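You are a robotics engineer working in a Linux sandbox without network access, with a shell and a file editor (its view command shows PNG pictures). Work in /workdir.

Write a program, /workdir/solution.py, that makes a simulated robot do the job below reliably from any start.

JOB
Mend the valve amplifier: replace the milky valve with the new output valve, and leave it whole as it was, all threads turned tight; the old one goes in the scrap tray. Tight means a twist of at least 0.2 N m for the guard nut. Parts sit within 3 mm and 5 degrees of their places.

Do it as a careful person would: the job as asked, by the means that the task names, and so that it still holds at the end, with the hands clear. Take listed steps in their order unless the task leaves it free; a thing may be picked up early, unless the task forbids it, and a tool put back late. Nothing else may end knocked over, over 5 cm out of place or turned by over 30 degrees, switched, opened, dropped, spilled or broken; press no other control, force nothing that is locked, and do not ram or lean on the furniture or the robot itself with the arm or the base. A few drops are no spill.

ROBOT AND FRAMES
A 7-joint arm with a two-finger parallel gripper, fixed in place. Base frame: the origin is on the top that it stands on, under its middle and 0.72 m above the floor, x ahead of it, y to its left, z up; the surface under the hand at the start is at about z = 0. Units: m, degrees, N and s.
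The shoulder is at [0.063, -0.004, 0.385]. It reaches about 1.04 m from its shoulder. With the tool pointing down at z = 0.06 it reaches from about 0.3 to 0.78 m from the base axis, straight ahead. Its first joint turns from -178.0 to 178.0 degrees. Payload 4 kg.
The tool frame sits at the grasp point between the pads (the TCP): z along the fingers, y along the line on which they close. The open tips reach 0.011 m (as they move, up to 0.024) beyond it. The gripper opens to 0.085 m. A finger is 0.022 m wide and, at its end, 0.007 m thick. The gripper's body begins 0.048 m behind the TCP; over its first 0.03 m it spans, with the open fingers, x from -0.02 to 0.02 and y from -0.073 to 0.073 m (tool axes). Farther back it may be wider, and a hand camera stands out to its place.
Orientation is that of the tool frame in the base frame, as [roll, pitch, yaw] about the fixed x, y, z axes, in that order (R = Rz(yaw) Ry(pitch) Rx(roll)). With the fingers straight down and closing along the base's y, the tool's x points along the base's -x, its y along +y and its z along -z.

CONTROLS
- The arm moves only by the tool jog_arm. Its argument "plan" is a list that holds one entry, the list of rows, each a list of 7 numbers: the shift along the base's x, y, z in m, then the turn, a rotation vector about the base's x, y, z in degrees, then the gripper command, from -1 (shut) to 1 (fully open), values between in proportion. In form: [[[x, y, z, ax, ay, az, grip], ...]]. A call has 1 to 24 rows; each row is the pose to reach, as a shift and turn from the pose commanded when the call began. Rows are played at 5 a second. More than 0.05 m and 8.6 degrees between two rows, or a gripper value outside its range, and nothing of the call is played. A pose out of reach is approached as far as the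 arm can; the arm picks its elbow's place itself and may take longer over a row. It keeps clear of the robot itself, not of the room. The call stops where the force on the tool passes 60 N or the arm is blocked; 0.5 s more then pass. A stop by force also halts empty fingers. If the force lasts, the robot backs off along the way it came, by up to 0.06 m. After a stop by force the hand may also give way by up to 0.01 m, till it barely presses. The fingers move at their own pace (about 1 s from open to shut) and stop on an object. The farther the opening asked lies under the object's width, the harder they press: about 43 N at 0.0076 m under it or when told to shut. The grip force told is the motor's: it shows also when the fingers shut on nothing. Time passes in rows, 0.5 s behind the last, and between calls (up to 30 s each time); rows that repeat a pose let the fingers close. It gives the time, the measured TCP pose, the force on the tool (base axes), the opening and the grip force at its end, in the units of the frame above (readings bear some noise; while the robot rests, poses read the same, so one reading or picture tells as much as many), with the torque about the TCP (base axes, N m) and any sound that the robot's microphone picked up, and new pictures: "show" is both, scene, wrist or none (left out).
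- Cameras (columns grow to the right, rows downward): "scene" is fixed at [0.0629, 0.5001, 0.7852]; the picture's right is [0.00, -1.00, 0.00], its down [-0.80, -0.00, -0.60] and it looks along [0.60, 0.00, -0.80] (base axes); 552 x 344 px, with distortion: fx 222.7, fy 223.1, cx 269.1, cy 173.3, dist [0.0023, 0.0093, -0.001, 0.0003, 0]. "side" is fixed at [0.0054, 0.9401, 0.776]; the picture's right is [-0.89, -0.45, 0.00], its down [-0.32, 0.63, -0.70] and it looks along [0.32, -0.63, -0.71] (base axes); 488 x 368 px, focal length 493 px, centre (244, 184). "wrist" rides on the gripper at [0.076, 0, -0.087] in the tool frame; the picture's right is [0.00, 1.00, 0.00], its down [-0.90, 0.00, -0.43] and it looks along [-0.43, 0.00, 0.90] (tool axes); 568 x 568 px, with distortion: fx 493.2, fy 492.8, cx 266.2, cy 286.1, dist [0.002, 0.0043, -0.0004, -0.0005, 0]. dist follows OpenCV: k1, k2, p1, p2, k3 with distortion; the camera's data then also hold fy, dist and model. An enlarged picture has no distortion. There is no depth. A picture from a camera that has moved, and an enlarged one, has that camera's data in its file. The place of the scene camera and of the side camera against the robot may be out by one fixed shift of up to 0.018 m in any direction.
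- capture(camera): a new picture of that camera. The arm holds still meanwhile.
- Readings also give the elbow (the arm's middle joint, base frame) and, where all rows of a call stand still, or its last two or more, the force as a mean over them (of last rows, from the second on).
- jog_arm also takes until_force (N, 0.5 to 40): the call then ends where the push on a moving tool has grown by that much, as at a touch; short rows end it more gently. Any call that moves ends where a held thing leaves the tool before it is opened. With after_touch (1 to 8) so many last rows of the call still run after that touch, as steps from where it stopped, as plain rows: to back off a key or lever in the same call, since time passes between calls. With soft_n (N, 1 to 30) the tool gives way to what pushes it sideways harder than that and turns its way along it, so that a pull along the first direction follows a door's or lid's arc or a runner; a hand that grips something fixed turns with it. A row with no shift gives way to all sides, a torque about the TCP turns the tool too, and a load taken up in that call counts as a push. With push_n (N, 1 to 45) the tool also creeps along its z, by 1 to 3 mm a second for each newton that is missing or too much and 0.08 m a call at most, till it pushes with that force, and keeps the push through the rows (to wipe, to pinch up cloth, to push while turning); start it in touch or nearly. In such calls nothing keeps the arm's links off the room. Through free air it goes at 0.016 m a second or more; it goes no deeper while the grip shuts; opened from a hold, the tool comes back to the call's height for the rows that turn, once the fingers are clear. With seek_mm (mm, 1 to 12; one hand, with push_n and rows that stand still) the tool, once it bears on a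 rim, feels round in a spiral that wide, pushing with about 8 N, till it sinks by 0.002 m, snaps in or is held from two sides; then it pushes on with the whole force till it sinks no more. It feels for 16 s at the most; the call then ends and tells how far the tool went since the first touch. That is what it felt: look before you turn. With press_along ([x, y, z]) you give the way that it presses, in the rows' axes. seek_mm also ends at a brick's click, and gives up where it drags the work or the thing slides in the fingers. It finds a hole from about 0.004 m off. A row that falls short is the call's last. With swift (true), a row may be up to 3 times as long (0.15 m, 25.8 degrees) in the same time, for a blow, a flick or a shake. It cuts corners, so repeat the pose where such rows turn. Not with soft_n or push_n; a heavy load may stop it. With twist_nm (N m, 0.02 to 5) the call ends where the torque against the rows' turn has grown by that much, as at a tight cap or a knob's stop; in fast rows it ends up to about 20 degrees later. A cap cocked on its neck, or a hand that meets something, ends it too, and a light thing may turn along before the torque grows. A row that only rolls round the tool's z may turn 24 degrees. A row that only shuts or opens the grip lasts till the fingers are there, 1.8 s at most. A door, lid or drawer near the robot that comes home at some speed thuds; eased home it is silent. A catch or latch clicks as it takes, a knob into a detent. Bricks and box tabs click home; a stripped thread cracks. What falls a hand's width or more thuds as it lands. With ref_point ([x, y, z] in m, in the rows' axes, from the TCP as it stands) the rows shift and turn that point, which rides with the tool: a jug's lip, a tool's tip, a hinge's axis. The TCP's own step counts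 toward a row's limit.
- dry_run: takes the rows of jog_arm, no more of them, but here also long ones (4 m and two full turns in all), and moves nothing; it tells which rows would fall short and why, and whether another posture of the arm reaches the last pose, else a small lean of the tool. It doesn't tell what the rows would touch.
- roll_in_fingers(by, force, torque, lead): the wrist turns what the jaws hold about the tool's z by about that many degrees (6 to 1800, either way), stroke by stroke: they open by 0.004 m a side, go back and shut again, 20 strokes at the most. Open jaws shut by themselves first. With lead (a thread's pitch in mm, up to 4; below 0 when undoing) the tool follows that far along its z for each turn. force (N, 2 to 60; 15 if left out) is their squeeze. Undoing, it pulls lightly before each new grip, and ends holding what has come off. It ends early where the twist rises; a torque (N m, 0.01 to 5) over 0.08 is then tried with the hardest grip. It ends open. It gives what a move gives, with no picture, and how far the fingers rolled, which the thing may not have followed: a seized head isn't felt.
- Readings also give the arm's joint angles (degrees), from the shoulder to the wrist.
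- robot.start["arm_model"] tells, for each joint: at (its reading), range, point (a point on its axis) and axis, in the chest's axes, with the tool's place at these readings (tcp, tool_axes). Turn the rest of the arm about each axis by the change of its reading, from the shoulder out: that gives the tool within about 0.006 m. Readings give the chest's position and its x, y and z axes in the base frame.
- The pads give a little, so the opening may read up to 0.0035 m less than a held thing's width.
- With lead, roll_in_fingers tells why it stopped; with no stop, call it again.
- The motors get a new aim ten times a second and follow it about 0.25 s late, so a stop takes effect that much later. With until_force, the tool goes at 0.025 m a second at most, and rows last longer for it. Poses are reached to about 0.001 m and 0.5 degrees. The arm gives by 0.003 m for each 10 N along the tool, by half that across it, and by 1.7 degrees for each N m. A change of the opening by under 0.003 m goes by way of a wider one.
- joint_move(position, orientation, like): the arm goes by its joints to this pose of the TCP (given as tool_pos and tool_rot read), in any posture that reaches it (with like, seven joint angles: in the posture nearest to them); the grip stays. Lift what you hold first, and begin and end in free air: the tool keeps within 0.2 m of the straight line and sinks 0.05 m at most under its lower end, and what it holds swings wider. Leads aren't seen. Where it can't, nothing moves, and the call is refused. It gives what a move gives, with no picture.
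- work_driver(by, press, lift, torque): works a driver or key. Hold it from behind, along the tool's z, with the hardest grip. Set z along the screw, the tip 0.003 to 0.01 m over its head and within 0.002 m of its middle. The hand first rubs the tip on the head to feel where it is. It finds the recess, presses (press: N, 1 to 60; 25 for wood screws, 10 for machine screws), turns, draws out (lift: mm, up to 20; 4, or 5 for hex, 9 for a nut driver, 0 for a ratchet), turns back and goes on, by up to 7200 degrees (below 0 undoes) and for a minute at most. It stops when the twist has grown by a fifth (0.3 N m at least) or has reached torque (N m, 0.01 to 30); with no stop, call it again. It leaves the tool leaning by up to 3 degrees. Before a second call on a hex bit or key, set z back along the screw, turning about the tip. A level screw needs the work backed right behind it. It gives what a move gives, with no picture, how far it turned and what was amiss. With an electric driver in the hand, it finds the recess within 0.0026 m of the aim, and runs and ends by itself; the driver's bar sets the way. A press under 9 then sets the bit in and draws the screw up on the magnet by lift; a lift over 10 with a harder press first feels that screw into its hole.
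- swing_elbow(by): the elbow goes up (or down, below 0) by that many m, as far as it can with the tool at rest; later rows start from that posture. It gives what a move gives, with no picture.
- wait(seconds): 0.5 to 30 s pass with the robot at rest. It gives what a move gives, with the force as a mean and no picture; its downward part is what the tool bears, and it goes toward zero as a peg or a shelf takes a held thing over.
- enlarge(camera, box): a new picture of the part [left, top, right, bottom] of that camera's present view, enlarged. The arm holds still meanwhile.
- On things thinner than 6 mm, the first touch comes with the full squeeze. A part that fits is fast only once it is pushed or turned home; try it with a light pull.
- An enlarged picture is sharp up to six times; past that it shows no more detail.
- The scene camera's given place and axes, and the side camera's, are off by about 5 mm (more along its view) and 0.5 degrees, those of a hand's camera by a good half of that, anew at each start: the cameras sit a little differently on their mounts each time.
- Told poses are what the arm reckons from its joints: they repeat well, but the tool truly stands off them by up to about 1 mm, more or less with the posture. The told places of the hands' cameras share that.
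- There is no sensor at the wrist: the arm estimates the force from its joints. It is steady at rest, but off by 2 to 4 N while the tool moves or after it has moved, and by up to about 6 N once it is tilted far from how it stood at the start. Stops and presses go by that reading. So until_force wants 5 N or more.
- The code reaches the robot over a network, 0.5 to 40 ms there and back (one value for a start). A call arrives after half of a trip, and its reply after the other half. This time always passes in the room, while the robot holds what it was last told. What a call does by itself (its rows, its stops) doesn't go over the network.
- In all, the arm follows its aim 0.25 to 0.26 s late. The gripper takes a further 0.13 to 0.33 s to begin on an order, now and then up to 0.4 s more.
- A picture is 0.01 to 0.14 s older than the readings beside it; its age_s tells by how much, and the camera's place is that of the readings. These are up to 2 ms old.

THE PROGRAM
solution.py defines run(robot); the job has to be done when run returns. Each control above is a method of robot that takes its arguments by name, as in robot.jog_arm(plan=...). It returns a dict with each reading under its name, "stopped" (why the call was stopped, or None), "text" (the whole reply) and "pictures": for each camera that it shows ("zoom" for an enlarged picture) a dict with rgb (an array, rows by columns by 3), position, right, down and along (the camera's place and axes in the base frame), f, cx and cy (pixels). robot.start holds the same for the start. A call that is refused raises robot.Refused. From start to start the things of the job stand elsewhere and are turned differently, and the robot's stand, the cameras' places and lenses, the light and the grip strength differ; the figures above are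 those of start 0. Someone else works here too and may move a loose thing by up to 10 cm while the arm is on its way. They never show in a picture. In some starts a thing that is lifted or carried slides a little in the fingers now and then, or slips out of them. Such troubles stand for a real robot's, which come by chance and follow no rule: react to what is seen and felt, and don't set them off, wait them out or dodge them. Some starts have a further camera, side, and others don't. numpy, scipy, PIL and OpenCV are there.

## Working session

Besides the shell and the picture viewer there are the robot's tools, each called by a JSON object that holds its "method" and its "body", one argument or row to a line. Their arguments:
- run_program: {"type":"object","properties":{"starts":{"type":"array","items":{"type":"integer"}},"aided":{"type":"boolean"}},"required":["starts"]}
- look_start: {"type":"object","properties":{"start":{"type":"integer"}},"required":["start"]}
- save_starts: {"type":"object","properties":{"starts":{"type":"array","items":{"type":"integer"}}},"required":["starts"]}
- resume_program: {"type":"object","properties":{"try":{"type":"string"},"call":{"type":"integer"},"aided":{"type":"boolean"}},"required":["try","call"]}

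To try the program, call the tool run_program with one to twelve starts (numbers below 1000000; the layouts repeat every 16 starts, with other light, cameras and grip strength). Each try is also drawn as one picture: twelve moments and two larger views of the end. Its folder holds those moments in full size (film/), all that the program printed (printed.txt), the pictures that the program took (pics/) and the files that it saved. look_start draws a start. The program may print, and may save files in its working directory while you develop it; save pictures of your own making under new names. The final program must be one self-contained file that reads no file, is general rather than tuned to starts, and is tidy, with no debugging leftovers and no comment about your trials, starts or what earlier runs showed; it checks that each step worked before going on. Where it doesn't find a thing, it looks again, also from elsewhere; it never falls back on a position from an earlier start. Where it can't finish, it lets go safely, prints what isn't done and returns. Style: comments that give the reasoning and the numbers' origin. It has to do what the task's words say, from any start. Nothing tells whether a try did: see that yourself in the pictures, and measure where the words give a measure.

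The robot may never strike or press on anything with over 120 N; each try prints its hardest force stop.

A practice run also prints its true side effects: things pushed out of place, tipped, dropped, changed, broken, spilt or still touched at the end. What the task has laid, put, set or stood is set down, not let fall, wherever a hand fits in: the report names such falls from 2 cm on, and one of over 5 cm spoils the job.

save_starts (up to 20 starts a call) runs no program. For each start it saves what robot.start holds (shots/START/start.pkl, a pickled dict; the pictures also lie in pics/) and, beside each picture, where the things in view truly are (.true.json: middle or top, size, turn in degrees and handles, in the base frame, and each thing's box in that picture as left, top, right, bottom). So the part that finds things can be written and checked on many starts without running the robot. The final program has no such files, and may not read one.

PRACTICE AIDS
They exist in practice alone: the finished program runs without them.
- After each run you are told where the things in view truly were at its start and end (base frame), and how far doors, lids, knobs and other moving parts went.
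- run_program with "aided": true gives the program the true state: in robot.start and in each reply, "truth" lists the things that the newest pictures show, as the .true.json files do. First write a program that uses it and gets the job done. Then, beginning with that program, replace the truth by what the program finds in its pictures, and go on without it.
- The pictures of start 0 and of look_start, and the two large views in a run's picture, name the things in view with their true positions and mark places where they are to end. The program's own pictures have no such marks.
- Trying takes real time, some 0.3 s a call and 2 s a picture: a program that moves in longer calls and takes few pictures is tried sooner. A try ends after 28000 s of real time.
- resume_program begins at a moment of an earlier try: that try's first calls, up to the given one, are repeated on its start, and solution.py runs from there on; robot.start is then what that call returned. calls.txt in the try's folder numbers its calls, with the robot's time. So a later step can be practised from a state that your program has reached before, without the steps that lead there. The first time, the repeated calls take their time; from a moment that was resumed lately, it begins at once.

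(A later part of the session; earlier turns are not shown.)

View /tmp/m.png

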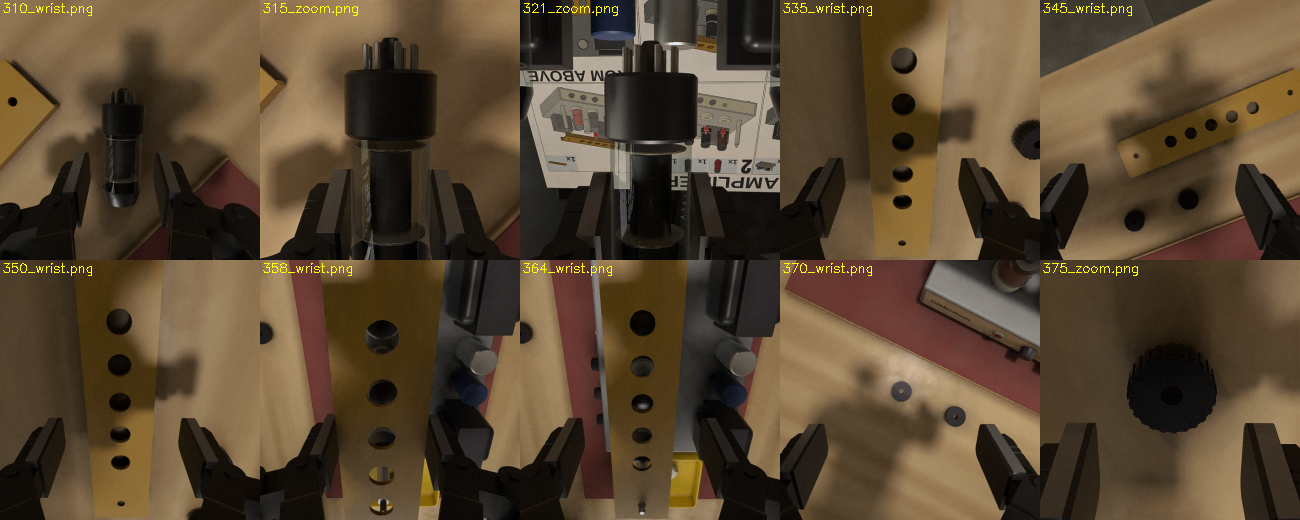

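{"method": "run_program", "body": {
  "starts": [20005,21017,22010,23003,24000,25009,26002,27011,28013,29006,30015,31007],
  "aided": false
}}

```text
start 20005: the program ran to its end; ended at 1011 s after 449 calls; force stops 0; side effects: none; picture: runs/044_start20005/film.png
truly, at the start (base frame, m): valve guard middle [0.516, 0.106, 0.158], turned -135.0 degrees; rectifier valve middle [0.556, 0.146, 0.111], turned -135.0 degrees; new output valve middle [0.709, 0.245, 0.025], turned -178.0 degrees; red driver valve middle [0.477, 0.066, 0.111], turned -135.0 degrees; guard nut middle [0.59, 0.18, 0.172], turned -135.0 degrees; guard nut middle [0.442, 0.032, 0.172], turned -135.0 degrees; milky valve middle [0.516, 0.106, 0.111], turned -135.0 degrees; scrap tray inside top [0.377, -0.069, 0.013], turned -135.0 degrees; boom microphone middle [0.502, -0.318, 0.287], turned 45.0 degrees; valve amplifier middle [0.537, 0.086, 0.092], turned -135.0 degrees
truly, at the end (base frame, m): valve guard middle [0.516, 0.106, 0.158], turned -135.0 degrees; rectifier valve middle [0.556, 0.146, 0.111], turned -135.0 degrees; new output valve middle [0.516, 0.106, 0.111], turned 30.0 degrees; red driver valve middle [0.476, 0.067, 0.111], turned -135.0 degrees; guard nut middle [0.59, 0.18, 0.172], turned -38.0 degrees; guard nut middle [0.442, 0.032, 0.172], turned 129.0 degrees; milky valve middle [0.378, -0.064, 0.028], turned -90.0 degrees; scrap tray inside top [0.377, -0.069, 0.013], turned -135.0 degrees; valve amplifier middle [0.536, 0.086, 0.092], turned -135.0 degrees; red work board middle [0.534, 0.088, 0.013], turned -135.0 degrees; scrap tray middle [0.377, -0.069, 0.023], turned -135.0 degrees; amplifier leaflet middle [0.751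, -0.1, 0.133], turned -135.0 degrees; boom microphone middle [0.502, -0.318, 0.287], turned 45.0 degrees
Trying again: the new valve has to be gripped another way.
Trying again: the guard slipped out of the fingers.
The amplifier is mended.

start 21017: the program ran to its end; ended at 1009 s after 457 calls; force stops 0; side effects: none; picture: runs/044_start21017/film.png
truly, at the start (base frame, m): valve guard middle [0.481, 0.141, 0.158], turned -135.0 degrees; rectifier valve middle [0.52, 0.181, 0.111], turned -135.0 degrees; new output valve middle [0.58, 0.363, 0.024], turned 115.0 degrees; red driver valve middle [0.441, 0.102, 0.111], turned -135.0 degrees; guard nut middle [0.555, 0.216, 0.172], turned -135.0 degrees; guard nut middle [0.407, 0.067, 0.172], turned -135.0 degrees; milky valve middle [0.481, 0.141, 0.111], turned -135.0 degrees; scrap tray inside top [0.342, -0.033, 0.013], turned -135.0 degrees; boom microphone middle [0.467, -0.283, 0.287], turned 45.0 degrees; amplifier leaflet middle [0.721, -0.054, 0.133], turned -143.0 degrees; valve amplifier middle [0.501, 0.121, 0.092], turned -135.0 degrees; scrap tray middle [0.342, -0.033, 0.023], turned -135.0 degrees; red work board middle [0.499, 0.124, 0.013], turned -135.0 degrees
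truly, at the end (base frame, m): valve guard middle [0.481, 0.141, 0.158], turned -135.0 degrees; rectifier valve middle [0.52, 0.181, 0.111], turned -135.0 degrees; new output valve middle [0.481, 0.141, 0.111], turned 31.0 degrees; red driver valve middle [0.441, 0.101, 0.111], turned -135.0 degrees; guard nut middle [0.555, 0.215, 0.172], turned 142.0 degrees; guard nut middle [0.407, 0.067, 0.172], turned -46.0 degrees; milky valve middle [0.343, -0.029, 0.028], turned -90.0 degrees; scrap tray inside top [0.342, -0.034, 0.013], turned -135.0 degrees; valve amplifier middle [0.501, 0.12, 0.092], turned -135.0 degrees; red work board middle [0.499, 0.123, 0.013], turned -135.0 degrees; scrap tray middle [0.342, -0.034, 0.023], turned -135.0 degrees; amplifier leaflet middle [0.721, -0.054, 0.133], turned -143.0 degrees; boom microphone middle [0.467, -0.283, 0.287], turned 45.0 degrees
Trying again: the second nut slipped out of the fingers.
The amplifier is mended.

start 22010: the program ran to its end; ended at 994 s after 454 calls; force stops 0; side effects: none; picture: runs/044_start22010/film.png
truly, at the start (base frame, m): valve guard middle [0.29, 0.49, 0.158], turned -90.0 degrees; rectifier valve middle [0.29, 0.546, 0.111], turned -90.0 degrees; new output valve middle [0.235, 0.746, 0.024], turned -141.0 degrees; red driver valve middle [0.29, 0.434, 0.111], turned -90.0 degrees; guard nut middle [0.29, 0.595, 0.172], turned -90.0 degrees; guard nut middle [0.29, 0.385, 0.172], turned -90.0 degrees; milky valve middle [0.29, 0.49, 0.111], turned -90.0 degrees; scrap tray inside top [0.315, 0.268, 0.013], turned -90.0 degrees; boom microphone middle [0.58, 0.18, 0.287], turned 90.0 degrees; scrap tray middle [0.315, 0.268, 0.023], turned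 -90.0 degrees; stage towel middle [0.447, -0.049, 0.026], its own corners [[0.515, -0.021, 0.003], [0.471, -0.153, 0.007], [0.414, -0.143, 0.035], [0.4, 0.086, 0.005]], 25% lying open; purple sock middle [0.377, -0.047, 0.002], its own corners (two of the hem, then the upper outer ends) [[0.242, 0.081, 0.006], [0.33, -0.117, 0.001], [0.552, -0.131, 0.002], [0.552, -0.056, 0.007]], the middle of its top edge [0.359, -0.023, 0.002], 100% lying open
truly, at the end (base frame, m): valve guard middle [0.29, 0.491, 0.158], turned -90.0 degrees; rectifier valve middle [0.29, 0.546, 0.111], turned -90.0 degrees; new output valve middle [0.29, 0.49, 0.111], turned 105.0 degrees; red driver valve middle [0.29, 0.434, 0.111], turned -90.0 degrees; guard nut middle [0.29, 0.595, 0.172], turned -164.0 degrees; guard nut middle [0.29, 0.385, 0.172], turned 8.0 degrees; milky valve middle [0.315, 0.271, 0.028], turned -60.0 degrees; scrap tray inside top [0.315, 0.268, 0.013], turned -90.0 degrees; valve amplifier middle [0.319, 0.49, 0.092], turned -90.0 degrees; red work board middle [0.315, 0.49, 0.013], turned -90.0 degrees; scrap tray middle [0.315, 0.268, 0.023], turned -90.0 degrees; boom microphone middle [0.58, 0.18, 0.287], turned 90.0 degrees
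Trying again: the new valve has to be gripped another way.
Trying again: the second nut slipped out of the fingers.
The amplifier is mended.

start 23003: the program ran to its end; ended at 928 s after 418 calls; force stops 0; side effects: none; picture: runs/044_start23003/film.png
truly, at the start (base frame, m): valve guard middle [0.516, 0.177, 0.158], turned -135.0 degrees; rectifier valve middle [0.556, 0.216, 0.111], turned -135.0 degrees; new output valve middle [0.749, 0.321, 0.025], turned 31.0 degrees; red driver valve middle [0.477, 0.137, 0.111], turned -135.0 degrees; guard nut middle [0.59, 0.251, 0.172], turned -135.0 degrees; guard nut middle [0.442, 0.102, 0.172], turned -135.0 degrees; milky valve middle [0.516, 0.177, 0.111], turned -135.0 degrees; scrap tray inside top [0.377, 0.002, 0.013], turned -135.0 degrees; boom microphone middle [0.502, -0.248, 0.287], turned 45.0 degrees; scrap tray middle [0.377, 0.002, 0.023], turned -135.0 degrees; amplifier leaflet middle [0.78, 0.002, 0.133], turned -134.0 degrees; valve amplifier middle [0.537, 0.156, 0.092], turned -135.0 degrees
truly, at the end (base frame, m): valve guard middle [0.516, 0.177, 0.158], turned -135.0 degrees; rectifier valve middle [0.556, 0.216, 0.111], turned -135.0 degrees; new output valve middle [0.516, 0.177, 0.111], turned 30.0 degrees; red driver valve middle [0.477, 0.137, 0.111], turned -135.0 degrees; guard nut middle [0.59, 0.251, 0.172], turned 147.0 degrees; guard nut middle [0.442, 0.102, 0.172], turned -40.0 degrees; milky valve middle [0.377, 0.007, 0.028], turned -105.0 degrees; scrap tray inside top [0.377, 0.002, 0.013], turned -135.0 degrees; valve amplifier middle [0.537, 0.156, 0.092], turned -135.0 degrees; red work board middle [0.534, 0.159, 0.013],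 turned -135.0 degrees; scrap tray middle [0.377, 0.002, 0.023], turned -135.0 degrees; boom microphone middle [0.502, -0.248, 0.287], turned 45.0 degrees; amplifier leaflet middle [0.78, 0.002, 0.133], turned -134.0 degrees
The amplifier is mended.

start 24000: the program ran to its end; ended at 924 s after 409 calls; force stops 0; side effects: none; picture: runs/044_start24000/film.png
truly, at the start (base frame, m): valve guard middle [0.29, 0.39, 0.158], turned -90.0 degrees; rectifier valve middle [0.29, 0.446, 0.111], turned -90.0 degrees; new output valve middle [0.381, 0.635, 0.025], turned 28.0 degrees; red driver valve middle [0.29, 0.334, 0.111], turned -90.0 degrees; guard nut middle [0.29, 0.495, 0.172], turned -90.0 degrees; guard nut middle [0.29, 0.285, 0.172], turned -90.0 degrees; milky valve middle [0.29, 0.39, 0.111], turned -90.0 degrees; scrap tray inside top [0.315, 0.168, 0.013], turned -90.0 degrees
truly, at the end (base frame, m): valve guard middle [0.291, 0.39, 0.158], turned -90.0 degrees; rectifier valve middle [0.29, 0.446, 0.111], turned -90.0 degrees; new output valve middle [0.291, 0.39, 0.111], turned 171.0 degrees; red driver valve middle [0.29, 0.334, 0.111], turned -90.0 degrees; guard nut middle [0.29, 0.495, 0.172], turned 10.0 degrees; guard nut middle [0.291, 0.285, 0.172], turned -156.0 degrees; milky valve middle [0.313, 0.171, 0.028], turned -45.0 degrees; scrap tray inside top [0.315, 0.168, 0.013], turned -90.0 degrees; valve amplifier middle [0.319, 0.39, 0.092], turned -90.0 degrees; red work board middle [0.315, 0.39, 0.013], turned -90.0 degrees; scrap tray middle [0.315, 0.168, 0.023], turned -90.0 degrees; boom microphone middle [0.58, 0.08, 0.287], turned 90.0 degrees; amplifier leaflet middle [0.599, 0.465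, 0.133], turned -82.0 degrees
The amplifier is mended.

start 25009: the program ran to its end; ended at 954 s after 431 calls; force stops 0; side effects: none; picture: runs/044_start25009/film.png
truly, at the start (base frame, m): valve guard middle [0.552, 0.212, 0.158], turned -135.0 degrees; rectifier valve middle [0.591, 0.252, 0.111], turned -135.0 degrees; new output valve middle [0.782, 0.334, 0.025], turned 163.0 degrees; red driver valve middle [0.512, 0.172, 0.111], turned -135.0 degrees; guard nut middle [0.626, 0.286, 0.172], turned -135.0 degrees; guard nut middle [0.477, 0.138, 0.172], turned -135.0 degrees; milky valve middle [0.552, 0.212, 0.111], turned -135.0 degrees; scrap tray inside top [0.412, 0.037, 0.013], turned -135.0 degrees
truly, at the end (base frame, m): valve guard middle [0.552, 0.212, 0.158], turned -135.0 degrees; rectifier valve middle [0.591, 0.252, 0.111], turned -135.0 degrees; new output valve middle [0.552, 0.212, 0.111], turned -70.0 degrees; red driver valve middle [0.512, 0.172, 0.111], turned -135.0 degrees; guard nut middle [0.626, 0.286, 0.172], turned 149.0 degrees; guard nut middle [0.477, 0.137, 0.172], turned -33.0 degrees; milky valve middle [0.416, 0.038, 0.028], turned 0.0 degrees; scrap tray inside top [0.412, 0.037, 0.013], turned -135.0 degrees; valve amplifier middle [0.572, 0.191, 0.092], turned -135.0 degrees; red work board middle [0.569, 0.194, 0.013], turned -135.0 degrees; scrap tray middle [0.412, 0.037, 0.023], turned -135.0 degrees; boom microphone middle [0.537, -0.212, 0.287], turned 45.0 degrees
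Trying again: the new valve has to be gripped another way.
The amplifier is mended.

start 26002: the program ran to its end; ended at 961 s after 426 calls; force stops 0; side effects: none; picture: runs/044_start26002/film.png
truly, at the start (base frame, m): valve guard middle [0.481, 0.141, 0.158], turned -135.0 degrees; rectifier valve middle [0.52, 0.181, 0.111], turned -135.0 degrees; new output valve middle [0.716, 0.248, 0.024], turned 89.0 degrees; red driver valve middle [0.441, 0.102, 0.111], turned -135.0 degrees; guard nut middle [0.555, 0.216, 0.172], turned -135.0 degrees; guard nut middle [0.407, 0.067, 0.172], turned -135.0 degrees; milky valve middle [0.481, 0.141, 0.111], turned -135.0 degrees; scrap tray inside top [0.342, -0.033, 0.013], turned -135.0 degrees
truly, at the end (base frame, m): valve guard middle [0.48, 0.141, 0.158], turned -135.0 degrees; rectifier valve middle [0.52, 0.181, 0.111], turned -135.0 degrees; new output valve middle [0.481, 0.141, 0.111], turned 31.0 degrees; red driver valve middle [0.441, 0.102, 0.111], turned -135.0 degrees; guard nut middle [0.555, 0.215, 0.172], turned 148.0 degrees; guard nut middle [0.406, 0.067, 0.172], turned -45.0 degrees; milky valve middle [0.34, -0.029, 0.028], turned -90.0 degrees; scrap tray inside top [0.341, -0.033, 0.013], turned -135.0 degrees; valve amplifier middle [0.501, 0.121, 0.092], turned -135.0 degrees; red work board middle [0.498, 0.123, 0.013], turned -135.0 degrees; scrap tray middle [0.341, -0.033, 0.023], turned -135.0 degrees; boom microphone middle [0.467, -0.283, 0.287], turned 45.0 degrees; amplifier leaflet middle [0.743, -0.037, 0.133], turned -130.0 degrees
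Trying again: the new valve has to be gripped another way.
The amplifier is mended.

start 27011: the program ran to its end; ended at 975 s after 432 calls; force stops 0; side effects: none; picture: runs/044_start27011/film.png
truly, at the start (base frame, m): valve guard middle [0.552, 0.141, 0.158], turned -135.0 degrees; rectifier valve middle [0.591, 0.181, 0.111], turned -135.0 degrees; new output valve middle [0.623, 0.345, 0.025], turned 91.0 degrees; red driver valve middle [0.512, 0.102, 0.111], turned -135.0 degrees; guard nut middle [0.626, 0.216, 0.172], turned -135.0 degrees; guard nut middle [0.477, 0.067, 0.172], turned -135.0 degrees; milky valve middle [0.552, 0.141, 0.111], turned -135.0 degrees; scrap tray inside top [0.412, -0.033, 0.013], turned -135.0 degrees; valve amplifier middle [0.572, 0.121, 0.092], turned -135.0 degrees; boom microphone middle [0.537, -0.283, 0.287], turned 45.0 degrees
truly, at the end (base frame, m): valve guard middle [0.552, 0.141, 0.158], turned -135.0 degrees; rectifier valve middle [0.591, 0.181, 0.111], turned -135.0 degrees; new output valve middle [0.551, 0.141, 0.111], turned 30.0 degrees; red driver valve middle [0.512, 0.101, 0.111], turned -135.0 degrees; guard nut middle [0.625, 0.215, 0.172], turned -40.0 degrees; guard nut middle [0.477, 0.067, 0.172], turned -49.0 degrees; milky valve middle [0.407, -0.034, 0.028], turned -180.0 degrees; scrap tray inside top [0.412, -0.034, 0.013], turned -135.0 degrees; valve amplifier middle [0.572, 0.12, 0.092], turned -135.0 degrees; red work board middle [0.569, 0.123, 0.013], turned -135.0 degrees; scrap tray middle [0.412, -0.034, 0.023], turned -135.0 degrees; boom microphone middle [0.537, -0.283, 0.287], turned 45.0 degrees
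The amplifier is mended.

start 28013: the program ran to its end; ended at 946 s after 415 calls; force stops 0; side effects: none; picture: runs/044_start28013/film.png
truly, at the start (base frame, m): valve guard middle [0.446, 0.106, 0.158], turned -135.0 degrees; rectifier valve middle [0.485, 0.146, 0.111], turned -135.0 degrees; new output valve middle [0.669, 0.247, 0.025], turned 164.0 degrees; red driver valve middle [0.406, 0.066, 0.111], turned -135.0 degrees; guard nut middle [0.52, 0.18, 0.172], turned -135.0 degrees; guard nut middle [0.371, 0.032, 0.172], turned -135.0 degrees; milky valve middle [0.445, 0.106, 0.111], turned -135.0 degrees; scrap tray inside top [0.306, -0.069, 0.013], turned -135.0 degrees; valve amplifier middle [0.466, 0.085, 0.092], turned -135.0 degrees
truly, at the end (base frame, m): valve guard middle [0.446, 0.106, 0.158], turned -135.0 degrees; rectifier valve middle [0.485, 0.145, 0.111], turned -135.0 degrees; new output valve middle [0.446, 0.105, 0.111], turned -89.0 degrees; red driver valve middle [0.406, 0.066, 0.111], turned -135.0 degrees; guard nut middle [0.52, 0.18, 0.172], turned -36.0 degrees; guard nut middle [0.371, 0.031, 0.172], turned 135.0 degrees; milky valve middle [0.307, -0.071, 0.028], turned -90.0 degrees; scrap tray inside top [0.306, -0.069, 0.013], turned -135.0 degrees; valve amplifier middle [0.466, 0.085, 0.092], turned -135.0 degrees; red work board middle [0.463, 0.088, 0.013], turned -135.0 degrees; scrap tray middle [0.306, -0.069, 0.023], turned -135.0 degrees; boom microphone middle [0.431, -0.318, 0.287], turned 45.0 degrees; amplifier leaflet middle [0.646, -0.169, 0.133], turned -137.0 degrees
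The amplifier is mended.

start 29006: the program ran to its end; ended at 968 s after 428 calls; force stops 0; side effects: none; picture: runs/044_start29006/film.png
truly, at the start (base frame, m): valve guard middle [0.481, 0.071, 0.158], turned -135.0 degrees; rectifier valve middle [0.52, 0.11, 0.111], turned -135.0 degrees; new output valve middle [0.691, 0.135, 0.025], turned -155.0 degrees; red driver valve middle [0.441, 0.031, 0.111], turned -135.0 degrees; guard nut middle [0.555, 0.145, 0.172], turned -135.0 degrees; guard nut middle [0.407, -0.004, 0.172], turned -135.0 degrees; milky valve middle [0.481, 0.071, 0.111], turned -135.0 degrees; scrap tray inside top [0.342, -0.104, 0.013], turned -135.0 degrees; valve amplifier middle [0.501, 0.05, 0.092], turned -135.0 degrees; red work board middle [0.499, 0.053, 0.013], turned -135.0 degrees
truly, at the end (base frame, m): valve guard middle [0.481, 0.071, 0.158], turned -135.0 degrees; rectifier valve middle [0.52, 0.11, 0.111], turned -135.0 degrees; new output valve middle [0.481, 0.07, 0.111], turned -99.0 degrees; red driver valve middle [0.442, 0.031, 0.111], turned -135.0 degrees; guard nut middle [0.555, 0.145, 0.172], turned -43.0 degrees; guard nut middle [0.407, -0.004, 0.172], turned 134.0 degrees; milky valve middle [0.341, -0.106, 0.028], turned -90.0 degrees; scrap tray inside top [0.342, -0.104, 0.013], turned -135.0 degrees; valve amplifier middle [0.502, 0.05, 0.092], turned -135.0 degrees; red work board middle [0.499, 0.053, 0.013], turned -135.0 degrees; scrap tray middle [0.342, -0.104, 0.023], turned -135.0 degrees; boom microphone middle [0.467, -0.354, 0.287], turned 45.0 degrees; amplifier leaflet middle [0.785, -0.073, 0.133], turned -128.0 degrees
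The amplifier is mended.

start 30015: the program ran to its end; ended at 995 s after 439 calls; force stops 0; side effects: none; picture: runs/044_start30015/film.png
truly, at the start (base frame, m): valve guard middle [0.587, 0.177, 0.158], turned -135.0 degrees; rectifier valve middle [0.626, 0.216, 0.111], turned -135.0 degrees; new output valve middle [0.709, 0.287, 0.025], turned -134.0 degrees; red driver valve middle [0.547, 0.137, 0.111], turned -135.0 degrees; guard nut middle [0.661, 0.251, 0.172], turned -135.0 degrees; guard nut middle [0.513, 0.103, 0.172], turned -135.0 degrees; milky valve middle [0.587, 0.177, 0.111], turned -135.0 degrees; scrap tray inside top [0.448, 0.002, 0.013], turned -135.0 degrees; valve amplifier middle [0.607, 0.156, 0.092], turned -135.0 degrees; scrap tray middle [0.448, 0.002, 0.023], turned -135.0 degrees; red work board middle [0.605, 0.159, 0.013], turned -135.0 degrees
truly, at the end (base frame, m): valve guard middle [0.588, 0.177, 0.158], turned -135.0 degrees; rectifier valve middle [0.627, 0.217, 0.111], turned -135.0 degrees; new output valve middle [0.587, 0.177, 0.111], turned 31.0 degrees; red driver valve middle [0.547, 0.137, 0.111], turned -135.0 degrees; guard nut middle [0.661, 0.251, 0.172], turned 146.0 degrees; guard nut middle [0.513, 0.103, 0.172], turned -41.0 degrees; milky valve middle [0.453, 0.003, 0.028], turned 0.0 degrees; scrap tray inside top [0.448, 0.002, 0.013], turned -135.0 degrees; valve amplifier middle [0.608, 0.156, 0.092], turned -135.0 degrees; red work board middle [0.605, 0.159, 0.013], turned -135.0 degrees; amplifier leaflet middle [0.823, -0.003, 0.133], turned -130.0 degrees; scrap tray middle [0.448, 0.002, 0.023], turned -135.0 degrees; boom microphone middle [0.573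, -0.247, 0.287], turned 45.0 degrees
Trying again: the second nut lies upside down.
The amplifier is mended.

start 31007: the program ran to its end; ended at 995 s after 432 calls; force stops 0; side effects: none; picture: runs/044_start31007/film.png
truly, at the start (base frame, m): valve guard middle [0.587, 0.177, 0.158], turned -135.0 degrees; rectifier valve middle [0.627, 0.216, 0.111], turned -135.0 degrees; new output valve middle [0.709, 0.287, 0.025], turned -134.0 degrees; red driver valve middle [0.547, 0.137, 0.111], turned -135.0 degrees; guard nut middle [0.661, 0.251, 0.172], turned -135.0 degrees; guard nut middle [0.513, 0.102, 0.172], turned -135.0 degrees; milky valve middle [0.587, 0.177, 0.111], turned -135.0 degrees; scrap tray inside top [0.448, 0.002, 0.013], turned -135.0 degrees; boom microphone middle [0.573, -0.248, 0.287], turned 45.0 degrees
truly, at the end (base frame, m): valve guard middle [0.586, 0.177, 0.158], turned -135.0 degrees; rectifier valve middle [0.626, 0.216, 0.111], turned -135.0 degrees; new output valve middle [0.587, 0.177, 0.111], turned 30.0 degrees; red driver valve middle [0.547, 0.137, 0.111], turned -135.0 degrees; guard nut middle [0.661, 0.251, 0.172], turned 148.0 degrees; guard nut middle [0.513, 0.102, 0.172], turned -39.0 degrees; milky valve middle [0.452, 0.002, 0.028], turned 0.0 degrees; scrap tray inside top [0.448, 0.002, 0.013], turned -135.0 degrees; valve amplifier middle [0.607, 0.156, 0.092], turned -135.0 degrees; red work board middle [0.605, 0.159, 0.013], turned -135.0 degrees; amplifier leaflet middle [0.823, -0.003, 0.133], turned -130.0 degrees; scrap tray middle [0.448, 0.002, 0.023], turned -135.0 degrees; boom microphone middle [0.573, -0.248, 0.287], turned 45.0 degrees
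Trying again: the guard slipped out of the fingers.
The amplifier is mended.
```

```bash
cd /workdir && cmp solution.py runs/044_start31007/solution.py && echo "same as last run"; grep -nE "open\(|pickle|truth|import " solution.py; cat runs/043_*/printed.txt runs/044_*/printed.txt | sort | uniq -c | sort -rn; grep -l slipped runs/043_*/printed.txt runs/044_*/printed.txt | wc -l
```

```text
same as last run
7:from contextlib import suppress
8:from copy import copy
9:from functools import partial
10:from itertools import product
12:import cv2
13:import numpy as np
14:from scipy.ndimage import gaussian_filter1d
15:from scipy.spatial.transform import Rotation
     24 The amplifier is mended.
      6 Trying again: the new valve has to be gripped another way.
      4 Trying again: the second nut slipped out of the fingers.
      4 Trying again: the first nut had to be laid upright.
      3 Trying again: the guard slipped out of the fingers.
      3 Trying again: the first nut slipped out of the fingers.
      2 Trying again: the second nut lies upside down.
      2 Trying again: the second nut had to be laid upright.
      2 Trying again: the first nut lies upside down.
      1 Trying again: the new valve didn't snap into its socket.
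      1 Trying again: the fingers landed on something by the guard.
7
```

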